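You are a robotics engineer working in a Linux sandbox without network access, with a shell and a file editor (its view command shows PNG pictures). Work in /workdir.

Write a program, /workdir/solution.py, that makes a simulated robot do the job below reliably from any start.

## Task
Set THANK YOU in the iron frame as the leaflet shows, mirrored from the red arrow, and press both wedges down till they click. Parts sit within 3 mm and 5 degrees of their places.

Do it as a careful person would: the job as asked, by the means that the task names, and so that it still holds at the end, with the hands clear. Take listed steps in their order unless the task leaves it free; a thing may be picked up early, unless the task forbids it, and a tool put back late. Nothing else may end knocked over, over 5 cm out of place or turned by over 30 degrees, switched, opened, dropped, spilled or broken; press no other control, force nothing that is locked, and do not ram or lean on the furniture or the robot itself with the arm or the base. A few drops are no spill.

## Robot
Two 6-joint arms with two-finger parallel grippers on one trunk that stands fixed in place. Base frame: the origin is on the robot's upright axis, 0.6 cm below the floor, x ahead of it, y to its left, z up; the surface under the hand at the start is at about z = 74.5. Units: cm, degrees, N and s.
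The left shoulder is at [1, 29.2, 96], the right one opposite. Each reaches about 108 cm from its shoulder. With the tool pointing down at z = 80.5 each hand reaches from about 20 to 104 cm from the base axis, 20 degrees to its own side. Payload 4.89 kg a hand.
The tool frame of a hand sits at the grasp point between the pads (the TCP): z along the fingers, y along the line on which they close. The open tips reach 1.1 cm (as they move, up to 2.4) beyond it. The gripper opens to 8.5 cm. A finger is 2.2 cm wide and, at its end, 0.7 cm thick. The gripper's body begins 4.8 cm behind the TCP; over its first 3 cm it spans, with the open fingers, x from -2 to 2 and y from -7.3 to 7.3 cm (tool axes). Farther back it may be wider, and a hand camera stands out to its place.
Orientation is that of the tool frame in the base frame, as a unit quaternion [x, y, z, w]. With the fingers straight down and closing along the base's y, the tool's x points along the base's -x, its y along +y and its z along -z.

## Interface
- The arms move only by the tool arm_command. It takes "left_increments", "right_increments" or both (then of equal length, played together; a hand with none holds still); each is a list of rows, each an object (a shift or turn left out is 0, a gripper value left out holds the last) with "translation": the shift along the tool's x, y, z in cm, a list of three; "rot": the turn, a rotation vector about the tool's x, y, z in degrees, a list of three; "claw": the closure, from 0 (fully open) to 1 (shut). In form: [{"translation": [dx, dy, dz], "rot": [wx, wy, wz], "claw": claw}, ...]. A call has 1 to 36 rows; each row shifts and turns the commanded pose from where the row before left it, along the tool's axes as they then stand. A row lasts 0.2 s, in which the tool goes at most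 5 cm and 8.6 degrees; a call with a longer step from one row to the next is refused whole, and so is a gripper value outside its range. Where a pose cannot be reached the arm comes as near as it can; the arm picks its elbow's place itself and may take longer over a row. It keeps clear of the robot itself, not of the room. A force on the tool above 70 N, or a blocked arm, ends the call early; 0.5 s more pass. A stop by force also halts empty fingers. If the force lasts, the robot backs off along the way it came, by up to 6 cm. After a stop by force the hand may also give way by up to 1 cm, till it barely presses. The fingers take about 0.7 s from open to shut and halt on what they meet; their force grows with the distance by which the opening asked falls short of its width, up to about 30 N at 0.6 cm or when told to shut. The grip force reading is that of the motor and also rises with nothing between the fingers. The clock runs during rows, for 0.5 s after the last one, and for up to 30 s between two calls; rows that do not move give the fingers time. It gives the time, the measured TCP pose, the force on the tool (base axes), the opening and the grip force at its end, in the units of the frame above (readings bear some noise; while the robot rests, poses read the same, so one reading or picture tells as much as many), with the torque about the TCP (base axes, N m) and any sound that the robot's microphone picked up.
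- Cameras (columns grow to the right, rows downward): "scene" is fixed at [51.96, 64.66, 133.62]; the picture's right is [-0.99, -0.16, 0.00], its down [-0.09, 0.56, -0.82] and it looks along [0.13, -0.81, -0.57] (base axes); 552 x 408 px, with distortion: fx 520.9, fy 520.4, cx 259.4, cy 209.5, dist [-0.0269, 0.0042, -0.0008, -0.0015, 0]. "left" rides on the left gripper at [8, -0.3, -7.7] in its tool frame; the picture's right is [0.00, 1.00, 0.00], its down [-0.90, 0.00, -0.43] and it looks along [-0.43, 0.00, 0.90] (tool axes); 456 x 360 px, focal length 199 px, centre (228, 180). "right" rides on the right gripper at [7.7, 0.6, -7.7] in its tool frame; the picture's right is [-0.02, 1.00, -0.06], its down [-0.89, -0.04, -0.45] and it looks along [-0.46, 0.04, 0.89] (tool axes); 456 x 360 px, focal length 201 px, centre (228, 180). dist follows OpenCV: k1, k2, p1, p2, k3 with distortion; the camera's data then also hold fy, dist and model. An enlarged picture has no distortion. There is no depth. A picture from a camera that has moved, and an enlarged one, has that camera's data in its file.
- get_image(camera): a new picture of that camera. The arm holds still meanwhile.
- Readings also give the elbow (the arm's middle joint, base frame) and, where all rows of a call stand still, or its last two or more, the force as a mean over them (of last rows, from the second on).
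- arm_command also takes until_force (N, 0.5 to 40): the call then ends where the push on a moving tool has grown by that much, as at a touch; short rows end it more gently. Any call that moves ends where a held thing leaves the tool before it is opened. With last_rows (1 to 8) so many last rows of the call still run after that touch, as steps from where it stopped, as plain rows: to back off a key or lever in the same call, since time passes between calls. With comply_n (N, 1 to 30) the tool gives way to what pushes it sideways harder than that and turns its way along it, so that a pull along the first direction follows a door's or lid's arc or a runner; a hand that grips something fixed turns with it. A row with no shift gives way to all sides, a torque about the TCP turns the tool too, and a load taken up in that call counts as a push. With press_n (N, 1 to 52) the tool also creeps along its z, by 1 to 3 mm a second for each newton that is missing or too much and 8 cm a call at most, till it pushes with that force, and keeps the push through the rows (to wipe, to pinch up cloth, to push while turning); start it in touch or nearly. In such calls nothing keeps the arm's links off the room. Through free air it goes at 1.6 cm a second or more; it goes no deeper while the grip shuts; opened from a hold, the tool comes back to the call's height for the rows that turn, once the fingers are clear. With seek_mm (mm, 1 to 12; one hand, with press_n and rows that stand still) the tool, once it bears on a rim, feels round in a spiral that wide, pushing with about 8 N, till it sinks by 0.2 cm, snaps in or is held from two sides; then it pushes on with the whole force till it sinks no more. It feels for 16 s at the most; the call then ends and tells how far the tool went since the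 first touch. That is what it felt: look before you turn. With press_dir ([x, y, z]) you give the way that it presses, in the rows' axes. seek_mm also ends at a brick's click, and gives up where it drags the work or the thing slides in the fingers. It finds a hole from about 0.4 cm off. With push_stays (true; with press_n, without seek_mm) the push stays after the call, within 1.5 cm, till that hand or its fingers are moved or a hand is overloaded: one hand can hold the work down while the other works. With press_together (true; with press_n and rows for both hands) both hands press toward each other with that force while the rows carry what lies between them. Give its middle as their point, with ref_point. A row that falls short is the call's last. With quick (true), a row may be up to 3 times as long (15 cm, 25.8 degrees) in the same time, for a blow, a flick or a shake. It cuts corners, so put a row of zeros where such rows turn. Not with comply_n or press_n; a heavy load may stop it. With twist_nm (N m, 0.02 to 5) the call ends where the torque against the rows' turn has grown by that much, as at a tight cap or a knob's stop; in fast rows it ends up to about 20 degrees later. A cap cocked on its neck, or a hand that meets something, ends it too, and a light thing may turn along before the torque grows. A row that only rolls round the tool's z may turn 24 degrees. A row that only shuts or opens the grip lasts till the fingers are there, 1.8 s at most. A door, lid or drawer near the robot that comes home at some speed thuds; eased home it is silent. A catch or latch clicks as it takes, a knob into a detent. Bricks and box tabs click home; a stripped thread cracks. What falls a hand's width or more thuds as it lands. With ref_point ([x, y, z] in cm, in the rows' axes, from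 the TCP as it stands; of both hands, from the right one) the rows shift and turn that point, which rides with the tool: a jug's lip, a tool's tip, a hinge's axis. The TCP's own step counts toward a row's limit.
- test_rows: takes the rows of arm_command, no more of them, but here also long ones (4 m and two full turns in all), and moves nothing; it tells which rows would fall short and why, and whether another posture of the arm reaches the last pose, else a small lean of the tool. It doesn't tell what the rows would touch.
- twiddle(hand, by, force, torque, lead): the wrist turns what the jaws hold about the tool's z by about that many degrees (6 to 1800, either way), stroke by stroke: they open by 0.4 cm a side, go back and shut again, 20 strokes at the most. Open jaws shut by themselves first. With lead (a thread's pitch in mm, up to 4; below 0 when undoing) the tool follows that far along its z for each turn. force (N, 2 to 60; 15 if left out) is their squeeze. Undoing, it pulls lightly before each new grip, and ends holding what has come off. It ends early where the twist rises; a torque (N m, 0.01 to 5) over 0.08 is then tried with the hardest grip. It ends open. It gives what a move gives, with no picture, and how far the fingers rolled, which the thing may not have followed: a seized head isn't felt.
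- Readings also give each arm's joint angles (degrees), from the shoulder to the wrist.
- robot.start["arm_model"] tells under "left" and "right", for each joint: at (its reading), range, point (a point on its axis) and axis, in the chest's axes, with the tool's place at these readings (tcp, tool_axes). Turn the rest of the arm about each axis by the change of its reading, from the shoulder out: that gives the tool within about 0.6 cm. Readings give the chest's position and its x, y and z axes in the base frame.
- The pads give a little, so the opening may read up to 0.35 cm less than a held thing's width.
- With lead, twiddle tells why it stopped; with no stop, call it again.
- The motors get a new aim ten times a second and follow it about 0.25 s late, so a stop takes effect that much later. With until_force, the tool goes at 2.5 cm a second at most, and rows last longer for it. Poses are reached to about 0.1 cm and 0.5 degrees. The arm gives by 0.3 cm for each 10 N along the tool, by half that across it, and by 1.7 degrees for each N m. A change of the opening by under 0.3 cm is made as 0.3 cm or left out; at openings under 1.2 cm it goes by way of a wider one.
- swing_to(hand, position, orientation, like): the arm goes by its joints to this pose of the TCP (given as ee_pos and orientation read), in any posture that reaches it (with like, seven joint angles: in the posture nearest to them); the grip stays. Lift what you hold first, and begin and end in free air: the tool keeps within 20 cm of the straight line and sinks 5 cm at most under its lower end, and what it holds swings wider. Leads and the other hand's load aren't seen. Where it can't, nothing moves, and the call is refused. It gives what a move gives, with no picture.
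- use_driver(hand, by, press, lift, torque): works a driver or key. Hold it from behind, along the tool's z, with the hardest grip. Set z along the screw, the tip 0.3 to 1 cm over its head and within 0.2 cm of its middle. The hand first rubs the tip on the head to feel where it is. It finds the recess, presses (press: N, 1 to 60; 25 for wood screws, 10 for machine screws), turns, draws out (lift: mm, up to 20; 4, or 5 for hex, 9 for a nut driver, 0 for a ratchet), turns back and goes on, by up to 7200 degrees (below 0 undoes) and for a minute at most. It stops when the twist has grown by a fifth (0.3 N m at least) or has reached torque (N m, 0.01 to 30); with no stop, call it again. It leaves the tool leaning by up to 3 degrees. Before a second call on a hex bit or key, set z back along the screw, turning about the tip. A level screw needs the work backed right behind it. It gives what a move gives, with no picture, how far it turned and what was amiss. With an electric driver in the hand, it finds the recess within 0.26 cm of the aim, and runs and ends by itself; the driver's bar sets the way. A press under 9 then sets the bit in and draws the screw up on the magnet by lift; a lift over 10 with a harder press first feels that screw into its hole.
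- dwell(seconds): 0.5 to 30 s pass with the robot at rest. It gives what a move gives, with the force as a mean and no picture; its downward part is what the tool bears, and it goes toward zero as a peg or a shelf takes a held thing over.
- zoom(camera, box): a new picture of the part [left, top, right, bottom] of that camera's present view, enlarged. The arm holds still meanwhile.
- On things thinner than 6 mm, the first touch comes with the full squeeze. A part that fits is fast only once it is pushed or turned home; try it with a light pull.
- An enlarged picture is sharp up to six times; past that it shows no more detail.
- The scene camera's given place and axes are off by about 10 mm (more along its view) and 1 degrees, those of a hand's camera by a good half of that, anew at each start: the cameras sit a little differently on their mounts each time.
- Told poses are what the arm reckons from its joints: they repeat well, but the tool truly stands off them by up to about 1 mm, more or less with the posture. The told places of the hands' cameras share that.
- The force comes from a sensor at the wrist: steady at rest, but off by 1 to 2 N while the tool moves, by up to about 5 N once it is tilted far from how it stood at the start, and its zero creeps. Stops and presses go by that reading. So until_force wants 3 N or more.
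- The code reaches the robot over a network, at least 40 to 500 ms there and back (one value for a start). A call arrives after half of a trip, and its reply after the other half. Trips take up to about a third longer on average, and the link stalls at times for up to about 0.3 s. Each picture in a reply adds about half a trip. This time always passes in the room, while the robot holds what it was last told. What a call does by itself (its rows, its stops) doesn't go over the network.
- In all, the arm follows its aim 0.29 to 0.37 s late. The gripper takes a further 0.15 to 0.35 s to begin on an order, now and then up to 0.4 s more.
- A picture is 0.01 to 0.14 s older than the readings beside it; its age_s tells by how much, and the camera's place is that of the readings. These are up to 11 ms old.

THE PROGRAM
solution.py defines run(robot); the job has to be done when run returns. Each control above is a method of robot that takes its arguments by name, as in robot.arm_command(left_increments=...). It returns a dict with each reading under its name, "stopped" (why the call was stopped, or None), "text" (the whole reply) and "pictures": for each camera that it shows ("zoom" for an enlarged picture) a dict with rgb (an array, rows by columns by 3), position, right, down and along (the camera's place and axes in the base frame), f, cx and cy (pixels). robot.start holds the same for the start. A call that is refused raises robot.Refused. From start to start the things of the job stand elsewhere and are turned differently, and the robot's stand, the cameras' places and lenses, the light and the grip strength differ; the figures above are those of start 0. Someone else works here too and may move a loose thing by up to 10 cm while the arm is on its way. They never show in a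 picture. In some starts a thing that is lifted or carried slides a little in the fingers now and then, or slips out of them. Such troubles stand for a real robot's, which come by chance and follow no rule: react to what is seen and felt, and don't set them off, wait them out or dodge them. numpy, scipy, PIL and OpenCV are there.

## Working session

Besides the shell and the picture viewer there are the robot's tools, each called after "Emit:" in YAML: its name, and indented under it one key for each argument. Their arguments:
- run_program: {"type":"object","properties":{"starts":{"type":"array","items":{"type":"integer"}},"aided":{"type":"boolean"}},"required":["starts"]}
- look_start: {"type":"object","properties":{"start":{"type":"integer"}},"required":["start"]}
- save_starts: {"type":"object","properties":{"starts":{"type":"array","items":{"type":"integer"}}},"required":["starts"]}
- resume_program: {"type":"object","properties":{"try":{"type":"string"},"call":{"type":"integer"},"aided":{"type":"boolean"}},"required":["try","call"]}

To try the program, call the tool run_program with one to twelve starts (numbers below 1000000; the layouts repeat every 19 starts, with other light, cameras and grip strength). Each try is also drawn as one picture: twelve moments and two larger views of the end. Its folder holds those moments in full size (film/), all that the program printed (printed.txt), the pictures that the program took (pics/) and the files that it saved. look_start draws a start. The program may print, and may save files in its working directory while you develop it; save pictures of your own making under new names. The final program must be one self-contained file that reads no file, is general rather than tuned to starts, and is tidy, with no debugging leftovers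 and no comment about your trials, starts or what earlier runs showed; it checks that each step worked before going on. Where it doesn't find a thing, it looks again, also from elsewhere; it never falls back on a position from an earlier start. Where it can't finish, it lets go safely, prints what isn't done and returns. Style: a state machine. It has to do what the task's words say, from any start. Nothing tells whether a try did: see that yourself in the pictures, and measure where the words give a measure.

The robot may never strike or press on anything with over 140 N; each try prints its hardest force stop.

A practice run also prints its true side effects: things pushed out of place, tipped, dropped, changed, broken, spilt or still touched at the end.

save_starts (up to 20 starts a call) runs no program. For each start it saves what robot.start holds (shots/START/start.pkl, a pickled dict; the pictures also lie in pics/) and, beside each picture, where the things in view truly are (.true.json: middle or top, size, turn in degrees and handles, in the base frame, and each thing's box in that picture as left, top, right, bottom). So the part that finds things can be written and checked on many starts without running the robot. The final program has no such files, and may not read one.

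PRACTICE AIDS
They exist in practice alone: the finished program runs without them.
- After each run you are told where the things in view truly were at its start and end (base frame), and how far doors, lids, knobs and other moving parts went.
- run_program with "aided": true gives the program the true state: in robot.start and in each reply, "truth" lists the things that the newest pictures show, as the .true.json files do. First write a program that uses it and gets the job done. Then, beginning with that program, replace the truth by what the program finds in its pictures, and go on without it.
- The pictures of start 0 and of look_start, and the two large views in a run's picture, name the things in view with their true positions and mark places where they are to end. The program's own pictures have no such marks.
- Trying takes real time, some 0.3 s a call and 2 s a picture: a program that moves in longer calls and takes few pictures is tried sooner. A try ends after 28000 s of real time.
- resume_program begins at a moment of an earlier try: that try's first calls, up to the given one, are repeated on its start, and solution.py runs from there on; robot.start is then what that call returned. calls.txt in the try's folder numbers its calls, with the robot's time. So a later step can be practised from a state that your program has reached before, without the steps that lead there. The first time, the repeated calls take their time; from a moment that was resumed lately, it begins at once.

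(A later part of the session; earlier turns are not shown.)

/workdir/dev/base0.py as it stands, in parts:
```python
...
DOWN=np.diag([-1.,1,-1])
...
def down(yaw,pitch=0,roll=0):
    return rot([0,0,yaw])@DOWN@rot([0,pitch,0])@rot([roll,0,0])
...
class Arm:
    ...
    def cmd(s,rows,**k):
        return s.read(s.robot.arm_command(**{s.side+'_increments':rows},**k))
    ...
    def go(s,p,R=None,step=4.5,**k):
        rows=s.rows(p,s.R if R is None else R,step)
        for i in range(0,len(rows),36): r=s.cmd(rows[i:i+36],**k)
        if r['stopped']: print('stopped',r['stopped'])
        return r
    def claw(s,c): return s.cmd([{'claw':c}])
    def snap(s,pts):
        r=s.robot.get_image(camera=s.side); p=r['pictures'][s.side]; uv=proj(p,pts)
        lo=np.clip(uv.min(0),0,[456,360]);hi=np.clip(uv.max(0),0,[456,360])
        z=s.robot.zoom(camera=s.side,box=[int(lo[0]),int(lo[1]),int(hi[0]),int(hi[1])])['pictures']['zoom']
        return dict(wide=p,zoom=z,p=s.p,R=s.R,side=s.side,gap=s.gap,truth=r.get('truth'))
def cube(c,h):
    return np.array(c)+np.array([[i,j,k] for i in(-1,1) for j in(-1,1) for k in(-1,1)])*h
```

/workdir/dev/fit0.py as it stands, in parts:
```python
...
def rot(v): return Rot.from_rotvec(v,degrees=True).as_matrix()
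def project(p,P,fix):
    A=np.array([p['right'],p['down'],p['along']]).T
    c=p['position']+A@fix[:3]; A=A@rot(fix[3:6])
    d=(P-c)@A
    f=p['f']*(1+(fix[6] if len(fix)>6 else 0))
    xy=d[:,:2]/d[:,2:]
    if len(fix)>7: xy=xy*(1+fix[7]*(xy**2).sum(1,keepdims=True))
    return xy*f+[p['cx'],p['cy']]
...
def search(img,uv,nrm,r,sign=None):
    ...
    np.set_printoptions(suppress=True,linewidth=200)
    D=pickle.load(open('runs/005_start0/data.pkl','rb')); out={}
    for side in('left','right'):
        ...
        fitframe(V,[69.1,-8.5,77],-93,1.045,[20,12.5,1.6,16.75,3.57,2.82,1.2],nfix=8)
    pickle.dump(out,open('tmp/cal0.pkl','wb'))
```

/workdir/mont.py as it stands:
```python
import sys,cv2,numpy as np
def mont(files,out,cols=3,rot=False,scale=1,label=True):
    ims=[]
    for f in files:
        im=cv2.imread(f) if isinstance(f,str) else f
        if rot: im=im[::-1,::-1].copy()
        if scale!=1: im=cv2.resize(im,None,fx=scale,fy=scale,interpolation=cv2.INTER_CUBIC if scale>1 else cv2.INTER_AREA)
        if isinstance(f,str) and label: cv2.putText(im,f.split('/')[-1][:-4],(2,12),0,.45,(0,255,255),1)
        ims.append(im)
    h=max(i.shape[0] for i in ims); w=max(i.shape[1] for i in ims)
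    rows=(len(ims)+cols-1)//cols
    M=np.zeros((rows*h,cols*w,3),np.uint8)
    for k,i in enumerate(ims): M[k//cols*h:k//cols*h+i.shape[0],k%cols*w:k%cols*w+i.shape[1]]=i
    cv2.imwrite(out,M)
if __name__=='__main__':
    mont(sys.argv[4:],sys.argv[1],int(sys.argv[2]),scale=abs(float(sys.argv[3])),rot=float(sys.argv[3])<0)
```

View /workdir/tmp/right.png

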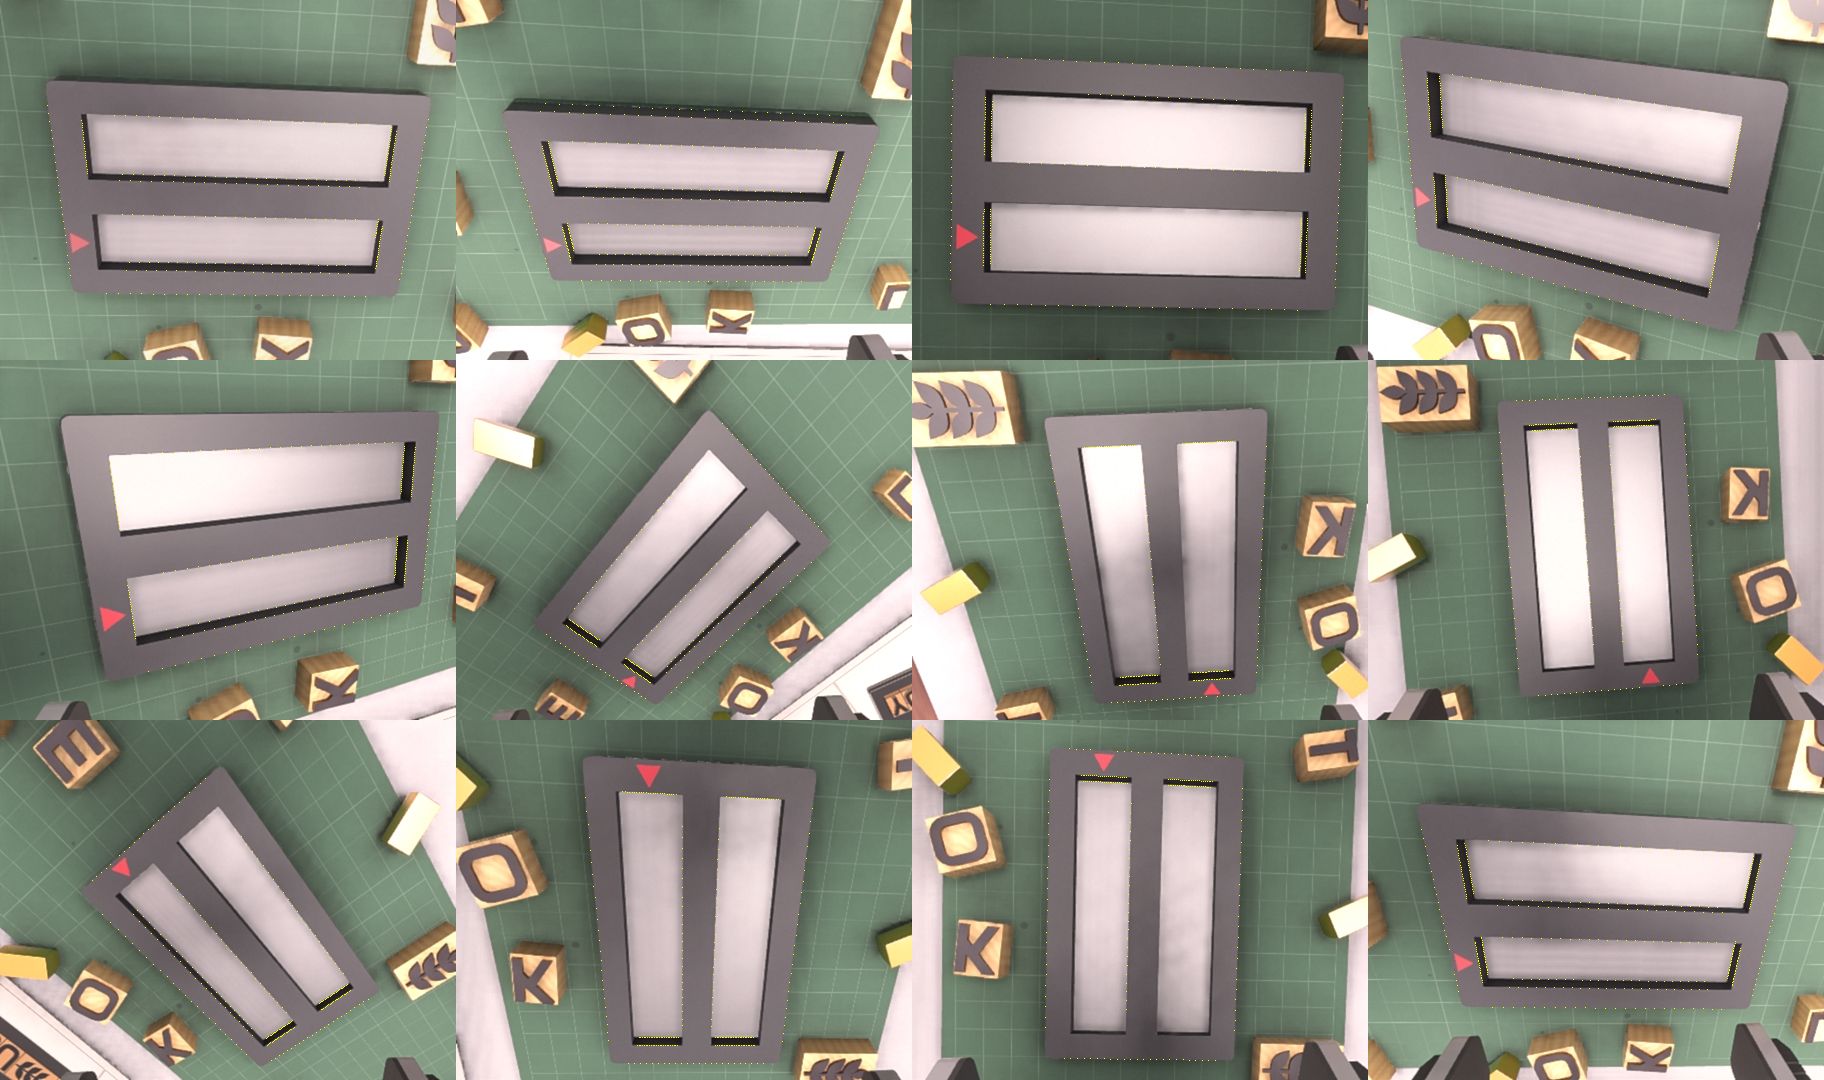

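```bash
cd /workdir; cat > dev/fit1.py <<'E'
from fit0 import *
np.set_printoptions(suppress=True,linewidth=200)
D=pickle.load(open('runs/005_start0/data.pkl','rb')); cal=pickle.load(open('tmp/cal0.pkl','rb'))
S=20.897/19.6; ZB=77.0-1.6*S
def prism(prof,d):
    # profile in x,z ccw; returns edges with two normals
    E=[];n=len(prof);prof=np.array(prof)
    nr=[]
    for i in range(n):
        a,b=prof[i],prof[(i+1)%n]; t=(b-a)/np.linalg.norm(b-a); nr.append([t[1],0,-t[0]])
    for i in range(n):
        a,b=prof[i],prof[(i+1)%n]
        for s in(-1,1): E.append(([a[0],s*d/2,a[1]],[b[0],s*d/2,b[1]],nr[i],[0,s,0]))
        E.append(([a[0],-d/2,a[1]],[a[0],d/2,a[1]],nr[i],nr[i-1]))
    return np.array(E,float)
def shape(g):
    if len(g)==3: w,d,h=g; return prism([[-w/2,0],[w/2,0],[w/2,h],[-w/2,h]],d)
    w,d,h,b1,b2,t1,t2=g; return prism([[-b1,0],[b2,0],[w/2,t2],[w/2,h],[-w/2,h],[-w/2,t1]],d)
G={}
for d in D:
    if d['tag']!='frame': G.setdefault((d['tag']['name'],tuple(d['tag']['centre'])),[]).append(d)
poses={};tiles=[];masks={}
for (name,c),V in G.items():
    t=V[0]['tag']; fix=cal[V[0]['side']][6:12]
    g=[t['size'][0],t['size'][1],t['size'][2]-.3] if 'block' in name else [1.92,3.6,2.24,.6,.6,.8,.8]
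    x=np.r_[c[0],c[1],ZB,t['yaw'],g]
    for v in V: v['im']=cv2.GaussianBlur(v['zoom']['rgb'].astype(np.float32),(0,0),.8)
    def world(x):
        E=shape(x[4:]);R=rot([0,0,x[3]]);n=14;s=np.linspace(.12,.88,n)[None,:,None]
        P=(E[:,None,0]*(1-s)+E[:,None,1]*s).reshape(-1,3);T=np.repeat(E[:,1]-E[:,0],n,0)
        return P@R.T+x[:3],T@R.T,np.repeat(E[:,2],n,0)@R.T,np.repeat(E[:,3],n,0)@R.T
    for r in[8,6,4,3,2]:
        P,T,N1,N2=world(x);M=[]
        for v in V:
            p=v['zoom'];uv=project(p,P,fix);tt=project(p,P+.01*T,fix)-uv;tt/=np.linalg.norm(tt,axis=1,keepdims=True);n=np.c_[-tt[:,1],tt[:,0]]
            vd=p['position']-P;f1=(vd*N1).sum(1)>0;f2=(vd*N2).sum(1)>0
            off,b=search(v['im'],uv,n,r);ok=(f1|f2)&(b>10)&(uv>4).all(1)&(uv<np.array(v['im'].shape[1::-1])-5).all(1)
            M.append((ok,(uv+n*off[:,None])[ok],n[ok]))
        def res(x):
            P=world(x)[0];return np.concatenate([((project(v['zoom'],P[ok],fix)-q)*n).sum(1) for v,(ok,q,n) in zip(V,M)])
        x=least_squares(res,x,loss='cauchy',f_scale=1,max_nfev=30).x
    print(name,c,t['yaw'],x[:4].round(2),(x[4:]/S).round(3),np.median(abs(res(x))).round(2),end=' ')
    if 'block' in name:
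        R=rot([0,0,x[3]]);k=100;gx,gy=np.meshgrid((np.arange(600)-299.5)/k,-(np.arange(380)-189.5)/k)
        best=[]
        for z in np.arange(2.05,2.55,.02):
            P=np.c_[gx.ravel(),gy.ravel(),np.full(gx.size,z)]*S@R.T+x[:3];ims=[]
            for v in V:
                uv=project(v['zoom'],P,fix).reshape(380,600,2).astype(np.float32)
                im=cv2.remap(v['im'],uv[...,0],uv[...,1],1,borderValue=(np.nan,)*3)
                L=np.log(im+5);warm=L[...,1]-L[...,2]
                m=np.clip((.09-warm)/.1,0,1)*(im[...,1]<225)*(L[...,0]>L[...,1]);ims.append(m)
            ims=np.array(ims);ins=(abs(gx)<x[4]/S/2-.05)&(abs(gy)<x[5]/S/2-.05)
            best.append((np.nanmean(np.nanstd(ims,0)*ins),z,np.nan_to_num(np.nanmean(ims,0))*ins))
        b=min(best,key=lambda a:a[0]);print('glyph z',round(b[1],2),end='')
        tiles.append(cv2.cvtColor((b[2]*255).astype(np.uint8),cv2.COLOR_GRAY2BGR));masks[name]=b[2]
    poses[(name,c)]=x;print()
mont(tiles,'tmp/a.png',4,scale=.6);pickle.dump((poses,masks),open('tmp/blocks0.pkl','wb'))
E
time python3 dev/fit1.py 2>&1 | grep -v -i warn
```

```text
letter h block (65.9, 21.1, 76.6) 124.0 [ 65.94  21.14  75.36 123.89] [2.865 3.416 1.984] 0.59 glyph z 2.37
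letter n block (55.2, 10.2, 76.6) -83.0 [ 55.25  10.22  75.43 -83.59] [3.306 3.39  1.973] 0.51 glyph z 2.29
sprig block (58.6, 3.1, 76.6) -4.0 [58.56  3.11 75.43 -4.28] [5.535 3.396 1.977] 0.52 glyph z 2.29
letter l block (77.9, 7.3, 76.5) -88.0 [ 77.87   7.28  75.43 -88.88] [1.869 3.014 1.81 ] 0.39 glyph z 2.09
letter t block (56.1, -18.8, 76.6) 97.0 [ 56.1  -18.81  75.4   96.57] [2.299 3.419 1.97 ] 0.39 glyph z 2.29
letter a block (69.8, -30.2, 76.6) -81.0 [ 69.81 -30.12  75.41 -81.68] [3.115 3.399 1.967] 0.46 glyph z 2.33
letter k block (80.1, -6.0, 76.6) -8.0 [80.12 -6.02 75.45 -9.2 ] [2.718 3.405 1.963] 0.46 glyph z 2.27
letter y block (70.6, -37.4, 76.6) 119.0 [ 70.62 -37.35  75.39 118.58] [2.5   3.411 1.986] 0.32 glyph z 2.33
letter o block (80.9, -13.2, 76.6) -168.0 [  80.83  -13.18   75.49 -167.88] [3.425 3.407 1.954] 0.56 glyph z 2.25
letter u block (81.0, -28.9, 76.6) 100.0 [ 81.05 -28.83  75.44  99.8 ] [2.8   3.419 1.975] 0.62 glyph z 2.29
brass wedge (54.5, -7.6, 76.4) 112.0 [ 54.5   -7.53  75.34 111.36] [1.743 3.275 2.134 0.602 0.563 0.622 0.706] 0.48 
brass wedge (82.6, -18.6, 76.4) 41.0 [ 82.58 -18.55  75.19  40.1 ] [1.761 3.276 2.279 0.541 0.435 0.834 0.795] 0.51 
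letter e block (68.2, -24.7, 76.6) -95.0 [ 68.2  -24.69  75.44 -95.58] [2.455 3.423 1.996] 0.46 glyph z 2.31
real	0m25.214s
user	0m46.064s
sys	0m1.580s
```

View /workdir/tmp/a.png

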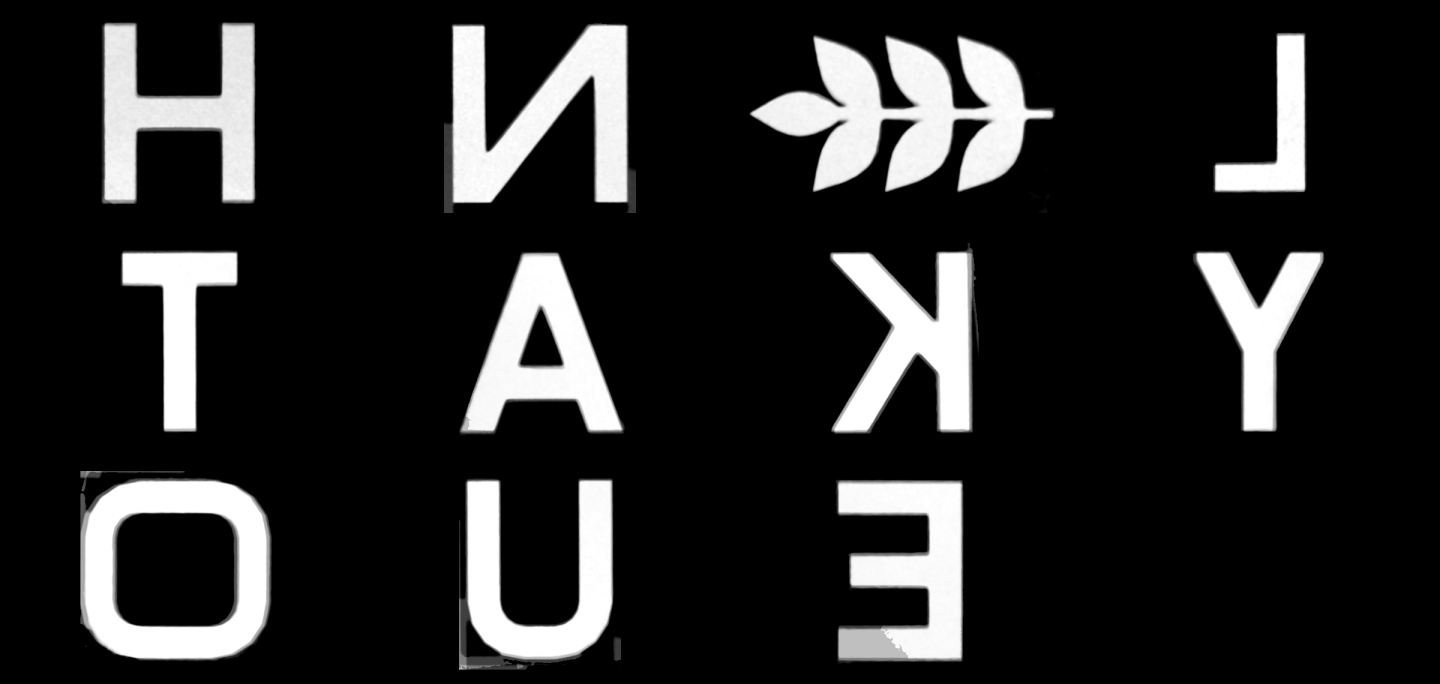

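```bash
cd /workdir; python3 - <<'E'
import json,pickle,numpy as np,cv2
S={};L=[]
for i in range(39):
    T={}
    for cam in ['scene','left','right']:
        for t in json.load(open(f'/workdir/shots/{i}/pics/000_{cam}.true.json'))['things']: T[t['name']]=t
    fr=T['iron type frame'];s=(fr['size'][0]+fr['size'][1])/(19.6+12.26)
    if i<19:
      for k,t in T.items(): S.setdefault(k,[]).append(np.r_[t['size'],s])
    a=np.radians(fr['yaw']); R=np.array([[np.cos(a),np.sin(a)],[-np.sin(a),np.cos(a)]])
    for k in('greeting leaflet','green project board'):
      if k in T and (i<19 or 'leaf' in k): L.append((k[:7],i,(R@(np.array(T[k]['centre'][:2])-fr['centre'][:2])).round(1).tolist(),T[k]['yaw']-fr['yaw']))
for k,v in S.items():
    v=np.array(v);print(k,((v[:,:3]-.05)/v[:,3:]).max(0).round(3),((v[:,:3]+.05)/v[:,3:]).min(0).round(3),(v[:,:3]/v[:,3:]).mean(0).round(3))
print(sorted(L))
poses,masks=pickle.load(open('tmp/blocks0.pkl','rb'))
for k,m in masks.items():
    b=cv2.morphologyEx((m>.55).astype(np.uint8),cv2.MORPH_OPEN,np.ones((3,3)))
    cs,_=cv2.findContours(b,cv2.RETR_LIST,cv2.CHAIN_APPROX_NONE)
    for c in cs:
        if cv2.contourArea(c)>1500:
            p=cv2.approxPolyDP(c,3.5,True)[:,0]; print(k,' '.join(f'{x-299.5:.0f},{189.5-y:.0f}' for x,y in p))
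E
```

```text
Traceback (most recent call last):
  File "<stdin>", line 7, in <module>
KeyError: 'iron type frame'
```

```bash
cd /workdir; python3 - <<'E'
import json,pickle,numpy as np,cv2
S={};L=[]
for i in range(39):
    T={}
    for cam in ['scene','left','right']:
        for t in json.load(open(f'/workdir/shots/{i}/pics/000_{cam}.true.json'))['things']: T[t['name']]=t
    if 'iron type frame' not in T: print('no frame in view',i); continue
    fr=T['iron type frame'];s=(fr['size'][0]+fr['size'][1])/(19.6+12.26)
    if i<19:
      for k,t in T.items(): S.setdefault(k,[]).append(np.r_[t['size'],s])
    a=np.radians(fr['yaw']); R=np.array([[np.cos(a),np.sin(a)],[-np.sin(a),np.cos(a)]])
    for k in('greeting leaflet','green project board'):
      if k in T and (i<6 or 'leaf' in k): L.append((k[:7],i,(R@(np.array(T[k]['centre'][:2])-fr['centre'][:2])).round(1).tolist(),T[k]['yaw']-fr['yaw']))
for k,v in S.items():
    v=np.array(v);print(k,((v[:,:3]-.05)/v[:,3:]).max(0).round(3),((v[:,:3]+.05)/v[:,3:]).min(0).round(3),(v[:,:3]/v[:,3:]).mean(0).round(3))
print(sorted(L))
poses,masks=pickle.load(open('tmp/blocks0.pkl','rb'))
for k,m in masks.items():
    b=cv2.morphologyEx((m>.55).astype(np.uint8),cv2.MORPH_OPEN,np.ones((3,3)))
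    cs,_=cv2.findContours(b,cv2.RETR_LIST,cv2.CHAIN_APPROX_NONE)
    for c in cs:
        if cv2.contourArea(c)>1500:
            p=cv2.approxPolyDP(c,3.5,True)[:,0]; print(k,' '.join(f'{x-299.5:.0f},{189.5-y:.0f}' for x,y in p))
E
```

```text
no frame in view 30
letter t block [2.305 3.414 2.34 ] [2.309 3.417 2.347] [2.308 3.414 2.344]
letter h block [2.901 3.414 2.34 ] [2.919 3.417 2.347] [2.903 3.414 2.344]
letter a block [3.117 3.414 2.34 ] [3.117 3.417 2.347] [3.117 3.414 2.344]
letter n block [3.315 3.414 2.34 ] [3.315 3.417 2.347] [3.315 3.414 2.344]
letter k block [2.696 3.414 2.34 ] [2.715 3.417 2.347] [2.704 3.414 2.344]
letter y block [2.505 3.414 2.34 ] [2.51  3.417 2.347] [2.511 3.414 2.344]
letter o block [3.513 3.414 2.34 ] [3.514 3.417 2.347] [3.513 3.414 2.344]
letter u block [2.796 3.414 2.34 ] [2.817 3.417 2.347] [2.803 3.414 2.344]
sprig block [5.543 3.414 2.34 ] [5.576 3.417 2.347] [5.56  3.414 2.344]
brass wedge [1.804 3.356 2.108] [1.811 3.382 2.108] [1.796 3.372 2.099]
letter e block [2.681 3.733 2.576] [2.202 3.045 2.108] [2.447 3.372 2.331]
iron type frame [19.571 12.25   1.598] [19.61  12.289  1.618] [19.592 12.268  1.597]
letter l block [2.374 3.851 2.576] [1.921 3.045 2.183] [2.137 3.441 2.342]
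green project board [74.672 30.756  0.799] [63.023 27.076  0.697] [68.538 28.635  0.779]
greeting leaflet [44.7   20.512 28.184] [39.636 18.239 25.026] [42.919 19.722 27.08 ]
[('green p', 0, [0.0, -0.5], 0.0), ('green p', 1, [-0.0, -0.5], 0.0), ('green p', 2, [-0.0, -0.5], 0.0), ('green p', 3, [-0.0, -0.4], 0.0), ('green p', 4, [0.0, -0.4], 0.0), ('green p', 5, [-0.1, -0.5], 0.0), ('greetin', 3, [0.3, 29.4], 0.0), ('greetin', 9, [-4.3, 26.7], 2.0), ('greetin', 10, [-2.5, 27.7], 0.0), ('greetin', 13, [-0.1, 29.4], 0.0), ('greetin', 22, [0.3, 29.4], 0.0), ('greetin', 23, [0.5, 28.9], 1.0), ('greetin', 24, [-6.9, 26.8], 2.0), ('greetin', 28, [-4.3, 26.7], 2.0), ('greetin', 29, [-2.4, 27.8], 0.0), ('greetin', 34, [0.1, 29.3], 0.0)]
letter h block -124,148 -126,-142 -114,-148 -78,-146 -74,-142 -74,-30 -68,-24 56,-22 68,-26 72,-34 72,-144 120,-144 122,148 72,148 70,34 64,26 -70,28 -74,38 -74,148
letter n block 142,148 82,146 -86,-64 -92,-58 -92,144 -144,146 -142,-148 -82,-146 84,64 90,60 92,-144 144,-146
sprig block -248,2 -212,-22 -176,-36 -144,-32 -102,-10 -90,-12 -114,-32 -130,-60 -144,-128 -92,-112 -50,-82 -40,-62 -32,-14 -26,-8 28,-12 4,-38 -12,-64 -24,-128 30,-112 68,-86 82,-60 92,-10 150,-10 118,-44 110,-62 98,-128 150,-112 180,-94 198,-64 212,-8 254,-4 252,6 208,10 198,66 178,94 152,110 102,128 98,118 110,62 126,34 148,14 142,10 92,8 80,64 66,88 30,112 -22,128 -18,92 -8,54 28,14 6,8 -28,8 -40,62 -56,90 -92,112 -142,128 -128,54 -116,34 -92,14 -102,12 -138,32 -172,36 -206,26
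letter l block 72,132 32,132 28,128 28,-80 -72,-84 -74,-128 74,-126
letter t block -94,148 -94,96 -38,96 -28,90 -26,-144 24,-148 26,90 38,96 92,96 94,148
letter a block 2,60 40,-38 20,-42 -32,-42 -34,-30 -4,54
letter a block -28,146 -112,-86 -130,-148 -78,-148 -62,-106 -52,-94 58,-94 84,-148 136,-148 30,146
letter k block 118,146 62,146 64,42 60,36 -48,146 -114,146 -12,28 -110,-138 -108,-150 -56,-150 26,-20 38,-22 64,-52 66,-144 70,-148 118,-144
letter y block -102,148 -106,136 -28,-14 -28,-146 24,-146 26,-16 104,132 104,146 50,146 8,66 -2,56 -52,148
letter o block -98,80 -68,96 50,96 82,82 96,52 96,-50 88,-78 74,-90 56,-94 -66,-94 -94,-84 -106,-70 -110,-54 -110,54
letter o block -128,124 -146,100 -156,96 -166,60 -166,-58 -160,-88 -134,-122 -106,-140 -74,-146 30,-148 88,-142 122,-118 140,-92 146,-68 148,58 142,90 118,124 88,142 58,148 -66,148 -102,140
letter u block -120,148 -120,-54 -112,-90 -92,-120 -62,-142 -28,-148 26,-148 56,-142 92,-120 112,-92 120,-54 120,148 66,146 66,-58 52,-84 24,-94 -38,-92 -62,-70 -68,-48 -68,148
letter e block -100,146 -100,94 40,94 48,88 50,32 44,24 -82,24 -82,-22 -80,-26 42,-28 48,-34 50,-78 44,-96 -100,-98 -102,-146 100,-148 102,144 86,148
```

```bash
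cd /workdir; cat dev/base0.py - > solution.py <<'E'
def run(robot):
    np.set_printoptions(suppress=True,linewidth=200)
    a=Arm(robot,'left'); b=Arm(robot,'right')
    def show(t,a=a): print(t,a.r['t'],a.p,Rot.from_matrix(a.R@DOWN).as_rotvec(degrees=True).round(2),a.F,a.gap,a.r[a.side+'_grip_force'],a.r['stopped'],{k:v for k,v in a.r.items() if k not in robot.start and 'allow' not in k})
    show('start')
    a.go([72,15,85],down(0)); show('go')
    for i in range(3): a.cmd([{}]); show('still')
    for i in range(8): a.cmd([{'translation':[0,0.02,0]}]); show('y+.02')
    for i in range(4): a.cmd([{'translation':[0,-0.05,0]}]); show('y-.05')
    for i in range(3):
        a.cmd([{'translation':[0,5,0]}]*3); show('+15'); a.cmd([{'translation':[0,-5,0]}]*3); show('-15')
    for cl in[0,.25,.5,.6,.8,1]:
        a.go([72,15,79],down(0)); a.claw(cl)
        a.cmd([{'translation':[0,0,.1]}]*36,until_force=4); show('touch')
        a.cmd([{}]*2); show('  still')
    a.cmd([{}]*10,press_n=20); show('press')
    a.cmd([{}]*2); show('  still')
    a.go([72,15,90],down(0)); show('up'); a.claw(.4)
    R=down(123.9-180)
    a.go([65.94,21.14,86],R); a.snap(cube([65.94,21.14,76.5],[2.5,2.5,1.5]))
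    a.go([65.94,21.14,78.7],R,step=2); show('down')
    a.snap(cube([65.94,21.14,76.5],[3,3,1.5]))
    a.claw(1); show('grip')
    a.go(a.p+[0,0,5]); show('lift')
    a.snap(cube(a.p-[0,0,2],[3,3,1.5]))
    F=rot([0,0,-93.65]); s=20.897/19.5
    t=np.array([69.11,-8.49,77.0])+F@[0,2.75*s,0]
    a.go([t[0],t[1],83.7],down(-93.65)); a.go([t[0],t[1],80.9],down(-93.65),step=1); show('hover'); print(t)
    a.snap(cube(a.p-[0,0,2],[4,4,1.5]))
    a.cmd([{'translation':[0,0,.1]}]*25,until_force=4); show('in')
    a.snap(cube(a.p-[0,0,2],[4,4,1.5]))
    a.cmd([{'translation':[0,0,-.3]}]); show('up')
    a.cmd([{'translation':[-.3,0,0]}]*30,until_force=10); show('slide')
    a.snap(cube(a.p-[0,0,2],[4,4,1.5]))
    a.cmd([{'translation':[.2,0,0]}]); show('back')
    a.claw(.45); show('open'); a.go(a.p+[0,0,8])
    robot.get_image(camera='left')
E
```

```text
(no output)
```

Emit:
run_program:
  starts: [0]
  aided: true

```text
start 0: the program ran to its end; ended at 114 s after 75 calls; force stops 0; side effects: none; picture: runs/006_start0/film.png
truly, at the start (base frame, cm): letter t block middle [56.1, -18.8, 76.6], turned 97.0 degrees; letter h block middle [65.9, 21.1, 76.6], turned 124.0 degrees; letter a block middle [69.8, -30.2, 76.6], turned -81.0 degrees; letter n block middle [55.2, 10.2, 76.6], turned -83.0 degrees; letter k block middle [80.1, -6.0, 76.6], turned -8.0 degrees; letter y block middle [70.6, -37.4, 76.6], turned 119.0 degrees; letter o block middle [80.9, -13.2, 76.6], turned -168.0 degrees; letter u block middle [81.0, -28.9, 76.6], turned 100.0 degrees; sprig block middle [58.6, 3.1, 76.6], turned -4.0 degrees; brass wedge middle [54.5, -7.6, 76.4], turned 112.0 degrees; brass wedge middle [82.6, -18.6, 76.4], turned 41.0 degrees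; letter e block middle [68.2, -24.7, 76.6], turned -95.0 degrees; iron type frame middle [69.1, -8.5, 76.2], turned -93.0 degrees; letter l block middle [77.9, 7.3, 76.5], turned -88.0 degrees; green project board middle [68.6, -8.5, 74.9], turned -93.0 degrees
truly, at the end (base frame, cm): letter t block middle [56.1, -18.9, 76.6], turned 97.0 degrees; letter h block middle [71.6, -15.6, 77.1], turned 86.0 degrees; letter a block middle [69.8, -30.2, 76.6], turned -81.0 degrees; letter n block middle [55.3, 10.2, 76.6], turned -83.0 degrees; letter k block middle [80.1, -6.0, 76.6], turned -8.0 degrees; letter y block middle [70.6, -37.4, 76.6], turned 119.0 degrees; letter o block middle [80.9, -13.2, 76.6], turned -168.0 degrees; letter u block middle [81.0, -28.9, 76.6], turned 100.0 degrees; sprig block middle [58.6, 3.1, 76.6], turned -4.0 degrees; brass wedge middle [54.5, -7.6, 76.4], turned 112.0 degrees; brass wedge middle [82.6, -18.6, 76.4], turned 41.0 degrees; iron type frame middle [69.1, -8.8, 76.2], turned -94.0 degrees; letter e block middle [68.2, -24.7, 76.6], turned -95.0 degrees; green project board middle [68.6, -8.5, 74.9], turned -93.0 degrees; letter l block middle [77.9, 7.3, 76.5], turned -88.0 degrees; greeting leaflet middle [97.7, -1.8, 87.8], turned -96.0 degrees
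d): the force on the tool changed by as much as was asked; the commanded pose now lies on the row's line, as far along as the tool got {'stopped in row 16 (left hand)': "the force on the tool changed by as much as was asked; the commanded pose now lies on the row's line, as far along as the tool got"}
  still 78.5 [72.01 14.98 77.69] [0. 0. 0.] [ 0.5 -0.4  0.1] 0.0 21.3 None {'left_mean force': [0.42, -0.31, 0.26], 'right_mean force': [0.27, -0.06, -0.51]}
press 81.3 [72.01 14.98 77.69] [0. 0. 0.] [-5.5  1.7 21.4] 0.0 20.1 None {'left_mean force': [-4.81, 1.4, 18.2], 'right_mean force': [0.29, -0.02, -0.52]}
  still 82.5 [72.02 14.98 77.69] [0. 0. 0.] [-5.5  1.8 21.2] 0.0 19.8 None {'left_mean force': [-5.63, 1.61, 21.33], 'right_mean force': [0.27, -0.06, -0.47]}
up 83.9 [71.92 15.11 89.07] [ 0.   -0.11  0.  ] [-0.2 -1.  -0.1] 0.0 21.9 None {}
down 89.7 [65.89 21.23 78.73] [  0.     0.   -56.21] [-0.6  0.3 -0.1] 5.17 0.0 None {}
grip 92.5 [65.91 21.18 78.74] [  0.12   0.   -56.21] [-0.1  0.1  0. ] 3.64 29.8 None {'left_mean force': [-0.23, 0.08, 0.12], 'right_mean force': [0.06, -0.43, -0.17]}
lift 93.7 [65.92 21.16 83.73] [  0.12   0.   -56.21] [0.2 0.3 0. ] 3.64 29.4 None {}
hover 97.7 [72.07 -8.7  80.96] [ -0.26  -0.26 -93.65] [ 0.2 -0.5 -0.3] 3.64 29.8 None {}
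[72.05103496 -8.67761107 77.        ]
in 102.7 [72.07 -8.7  79.32] [ -0.13  -0.13 -93.65] [-0.2 -1.2  0.7] 3.64 29.0 stopped in row 20 (left hand): the force on the tool changed by as much as was asked; the commanded pose now lies on the row's line, as far along as the tool got {'stopped in row 20 (left hand)': "the force on the tool changed by as much as was asked; the commanded pose now lies on the row's line, as far along as the tool got"}
up 104.1 [72.08 -8.68 79.63] [ -0.13  -0.13 -93.65] [-0.2 -1.1  1.2] 3.64 29.8 None {}
slide 110.1 [ 71.6  -15.83  79.58] [ -0.13  -0.13 -93.32] [-0.3  0.  -0.3] 3.64 29.6 stopped in row 27 (left hand): the force on the tool changed by as much as was asked; the commanded pose now lies on the row's line, as far along as the tool got {'stopped in row 27 (left hand)': "the force on the tool changed by as much as was asked; the commanded pose now lies on the row's line, as far along as the tool got"}
back 111.5 [ 71.59 -15.54  79.65] [ -0.    -0.13 -93.73] [ 0.6 -0.9 -0.1] 3.64 30.3 None {}
open 112.7 [ 71.59 -15.53  79.65] [ -0.    -0.13 -93.81] [-0.1 -0.9  0.4] 4.72 0.0 None {'left_mean force': [-0.25, -0.79, 0.28], 'right_mean force': [-0.14, -0.67, -0.26]}
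```

```bash
cd /workdir; D=$(ls -d runs/* | tail -1); cut -c1-260 $D/printed.txt | head -36; python3 mont.py tmp/a.png 4 .9 $(ls $D/pics/*.png | tail -n +4)
```

```text
start 0.0 [ 55.46   8.24 108.92] [0. 0. 0.] [0. 0. 0.] 8.53 0.0 None {}
go 2.2 [71.95 15.   84.98] [0.   0.11 0.  ] [-0.3 -0.6  0.4] 8.53 0.0 None {}
still 3.2 [71.95 15.   84.98] [0. 0. 0.] [-0.2 -0.8  0.6] 8.53 0.1 None {'left_mean force': [-0.41, -0.69, 0.35], 'right_mean force': [0.12, -0.7, 0.05]}
still 4.2 [71.95 15.   84.98] [0. 0. 0.] [-0.5 -0.6  0.2] 8.53 0.1 None {'left_mean force': [-0.43, -0.75, 0.38], 'right_mean force': [0.1, -0.66, 0.03]}
still 5.2 [71.95 15.   84.99] [0. 0. 0.] [-0.2 -0.9  0.4] 8.53 0.1 None {'left_mean force': [-0.45, -0.76, 0.37], 'right_mean force': [0.12, -0.67, 0.01]}
y+.02 6.2 [71.95 15.   84.99] [0. 0. 0.] [-0.5 -0.9  0.5] 8.53 0.1 None {}
y+.02 7.2 [71.95 15.   84.99] [0. 0. 0.] [-0.4 -0.6  0.3] 8.53 0.0 None {}
y+.02 8.2 [71.95 15.   84.99] [0. 0. 0.] [-0.6 -0.9  0.5] 8.53 0.0 None {}
y+.02 9.2 [72.01 15.09 84.98] [0. 0. 0.] [-1.6 -0.7  0.1] 8.53 0.1 None {}
y+.02 10.3 [72.   15.07 85.  ] [0. 0. 0.] [-1.5 -0.7  0.2] 8.53 0.0 None {}
y+.02 11.3 [72.   15.07 84.99] [0. 0. 0.] [-1.4 -0.7  0.1] 8.53 0.1 None {}
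y+.02 12.3 [71.97 15.19 85.  ] [0. 0. 0.] [-0.6 -0.4  0. ] 8.53 0.1 None {}
y+.02 13.3 [71.97 15.19 85.  ] [0. 0. 0.] [-0.6 -0.1 -0.2] 8.53 0.1 None {}
y-.05 14.3 [71.97 15.19 85.  ] [0. 0. 0.] [-0.5 -0.2 -0.3] 8.53 0.0 None {}
y-.05 15.3 [71.99 15.08 84.99] [0. 0. 0.] [ 0.3 -0.4  0. ] 8.53 0.1 None {}
y-.05 16.3 [71.99 15.08 84.99] [0. 0. 0.] [ 0.6 -0.3 -0.1] 8.53 0.0 None {}
y-.05 17.3 [72.02 14.98 84.99] [0. 0. 0.] [ 0.5 -0.4 -0.9] 8.53 0.1 None {}
+15 18.8 [71.98 29.96 85.  ] [-0.23 -0.11  0.  ] [ 0.3 -0.9  0.5] 8.53 0.1 None {}
-15 21.1 [71.97 15.02 84.96] [0. 0. 0.] [ 0.2 -0.2 -0.4] 8.53 0.1 None {}
+15 23.4 [72.05 29.88 85.02] [0. 0. 0.] [ 0.1 -0.5  0.3] 8.53 0.0 None {}
-15 25.8 [71.97 14.98 84.95] [0. 0. 0.] [-0.1 -0.2 -0.3] 8.53 0.2 None {}
+15 27.2 [71.98 30.   84.99] [-0.23  0.    0.  ] [ 0.4 -1.   0. ] 8.53 0.1 None {}
-15 28.6 [71.93 14.93 85.  ] [0.23 0.   0.  ] [-0.1 -0.9  0. ] 8.53 0.0 None {}
touch 37.5 [72.09 14.96 76.4 ] [0. 0. 0.] [-0.6 -0.6  0.4] 8.53 0.0 stopped in row 30 (left hand): the force on the tool changed by as much as was asked; the commanded pose now lies on the row's line, as far along as the tool got {'stopped in row 30 (left hand
  still 38.7 [72.08 14.96 76.4 ] [0. 0. 0.] [-0.3 -0.6 -0.4] 8.53 0.0 None {'left_mean force': [-0.39, -0.58, -0.17], 'right_mean force': [-0.15, -0.16, -0.38]}
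touch 46.6 [71.97 15.02 77.1 ] [0. 0. 0.] [ 0.1 -0.9  0. ] 6.44 0.0 stopped in row 23 (left hand): the force on the tool changed by as much as was asked; the commanded pose now lies on the row's line, as far along as the tool got {'stopped in row 23 (left hand
  still 47.8 [71.97 15.02 77.1 ] [0. 0. 0.] [ 0.2 -0.7 -0.3] 6.44 0.0 None {'left_mean force': [0.17, -0.75, -0.1], 'right_mean force': [0.21, -0.09, -0.47]}
touch 54.5 [71.99 15.01 77.52] [0. 0. 0.] [0.3 0.  0.4] 4.24 0.1 stopped in row 18 (left hand): the force on the tool changed by as much as was asked; the commanded pose now lies on the row's line, as far along as the tool got {'stopped in row 18 (left hand)':
  still 55.7 [71.99 15.01 77.52] [0. 0. 0.] [ 0.2 -0.4 -0.1] 4.24 0.2 None {'left_mean force': [0.34, -0.25, 0.03], 'right_mean force': [0.23, -0.05, -0.46]}
touch 62.3 [72.03 14.99 77.62] [0. 0. 0.] [ 0.  -0.5  1.2] 3.44 0.0 stopped in row 17 (left hand): the force on the tool changed by as much as was asked; the commanded pose now lies on the row's line, as far along as the tool got {'stopped in row 17 (left hand
  still 63.5 [72.03 14.98 77.63] [0. 0. 0.] [-0.2 -0.7  0.7] 3.44 0.0 None {'left_mean force': [-0.16, -0.49, 0.74], 'right_mean force': [0.25, -0.08, -0.58]}
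touch 69.7 [71.99 15.02 77.73] [0. 0. 0.] [-1.4  0.   1.3] 1.76 0.1 stopped in row 16 (left hand): the force on the tool changed by as much as was asked; the commanded pose now lies on the row's line, as far along as the tool got {'stopped in row 16 (left hand
  still 70.9 [71.99 15.02 77.73] [0. 0. 0.] [-1.1 -0.1  1. ] 1.72 0.1 None {'left_mean force': [-1.32, 0.05, 0.87], 'right_mean force': [0.25, -0.07, -0.48]}
touch 77.3 [72.01 14.99 77.69] [0. 0. 0.] [ 0.4 -0.1  0.7] 0.0 21.4 stopped in row 16 (left hand): the force on the tool changed by as much as was asked; the commanded pose now lies on the row's line, as far along as the tool got {'stopped in row 16 (left hand
  still 78.5 [72.01 14.98 77.69] [0. 0. 0.] [ 0.5 -0.4  0.1] 0.0 21.3 None {'left_mean force': [0.42, -0.31, 0.26], 'right_mean force': [0.27, -0.06, -0.51]}
press 81.3 [72.01 14.98 77.69] [0. 0. 0.] [-5.5  1.7 21.4] 0.0 20.1 None {'left_mean force': [-4.81, 1.4, 18.2], 'right_mean force': [0.29, -0.02, -0.52]}
```

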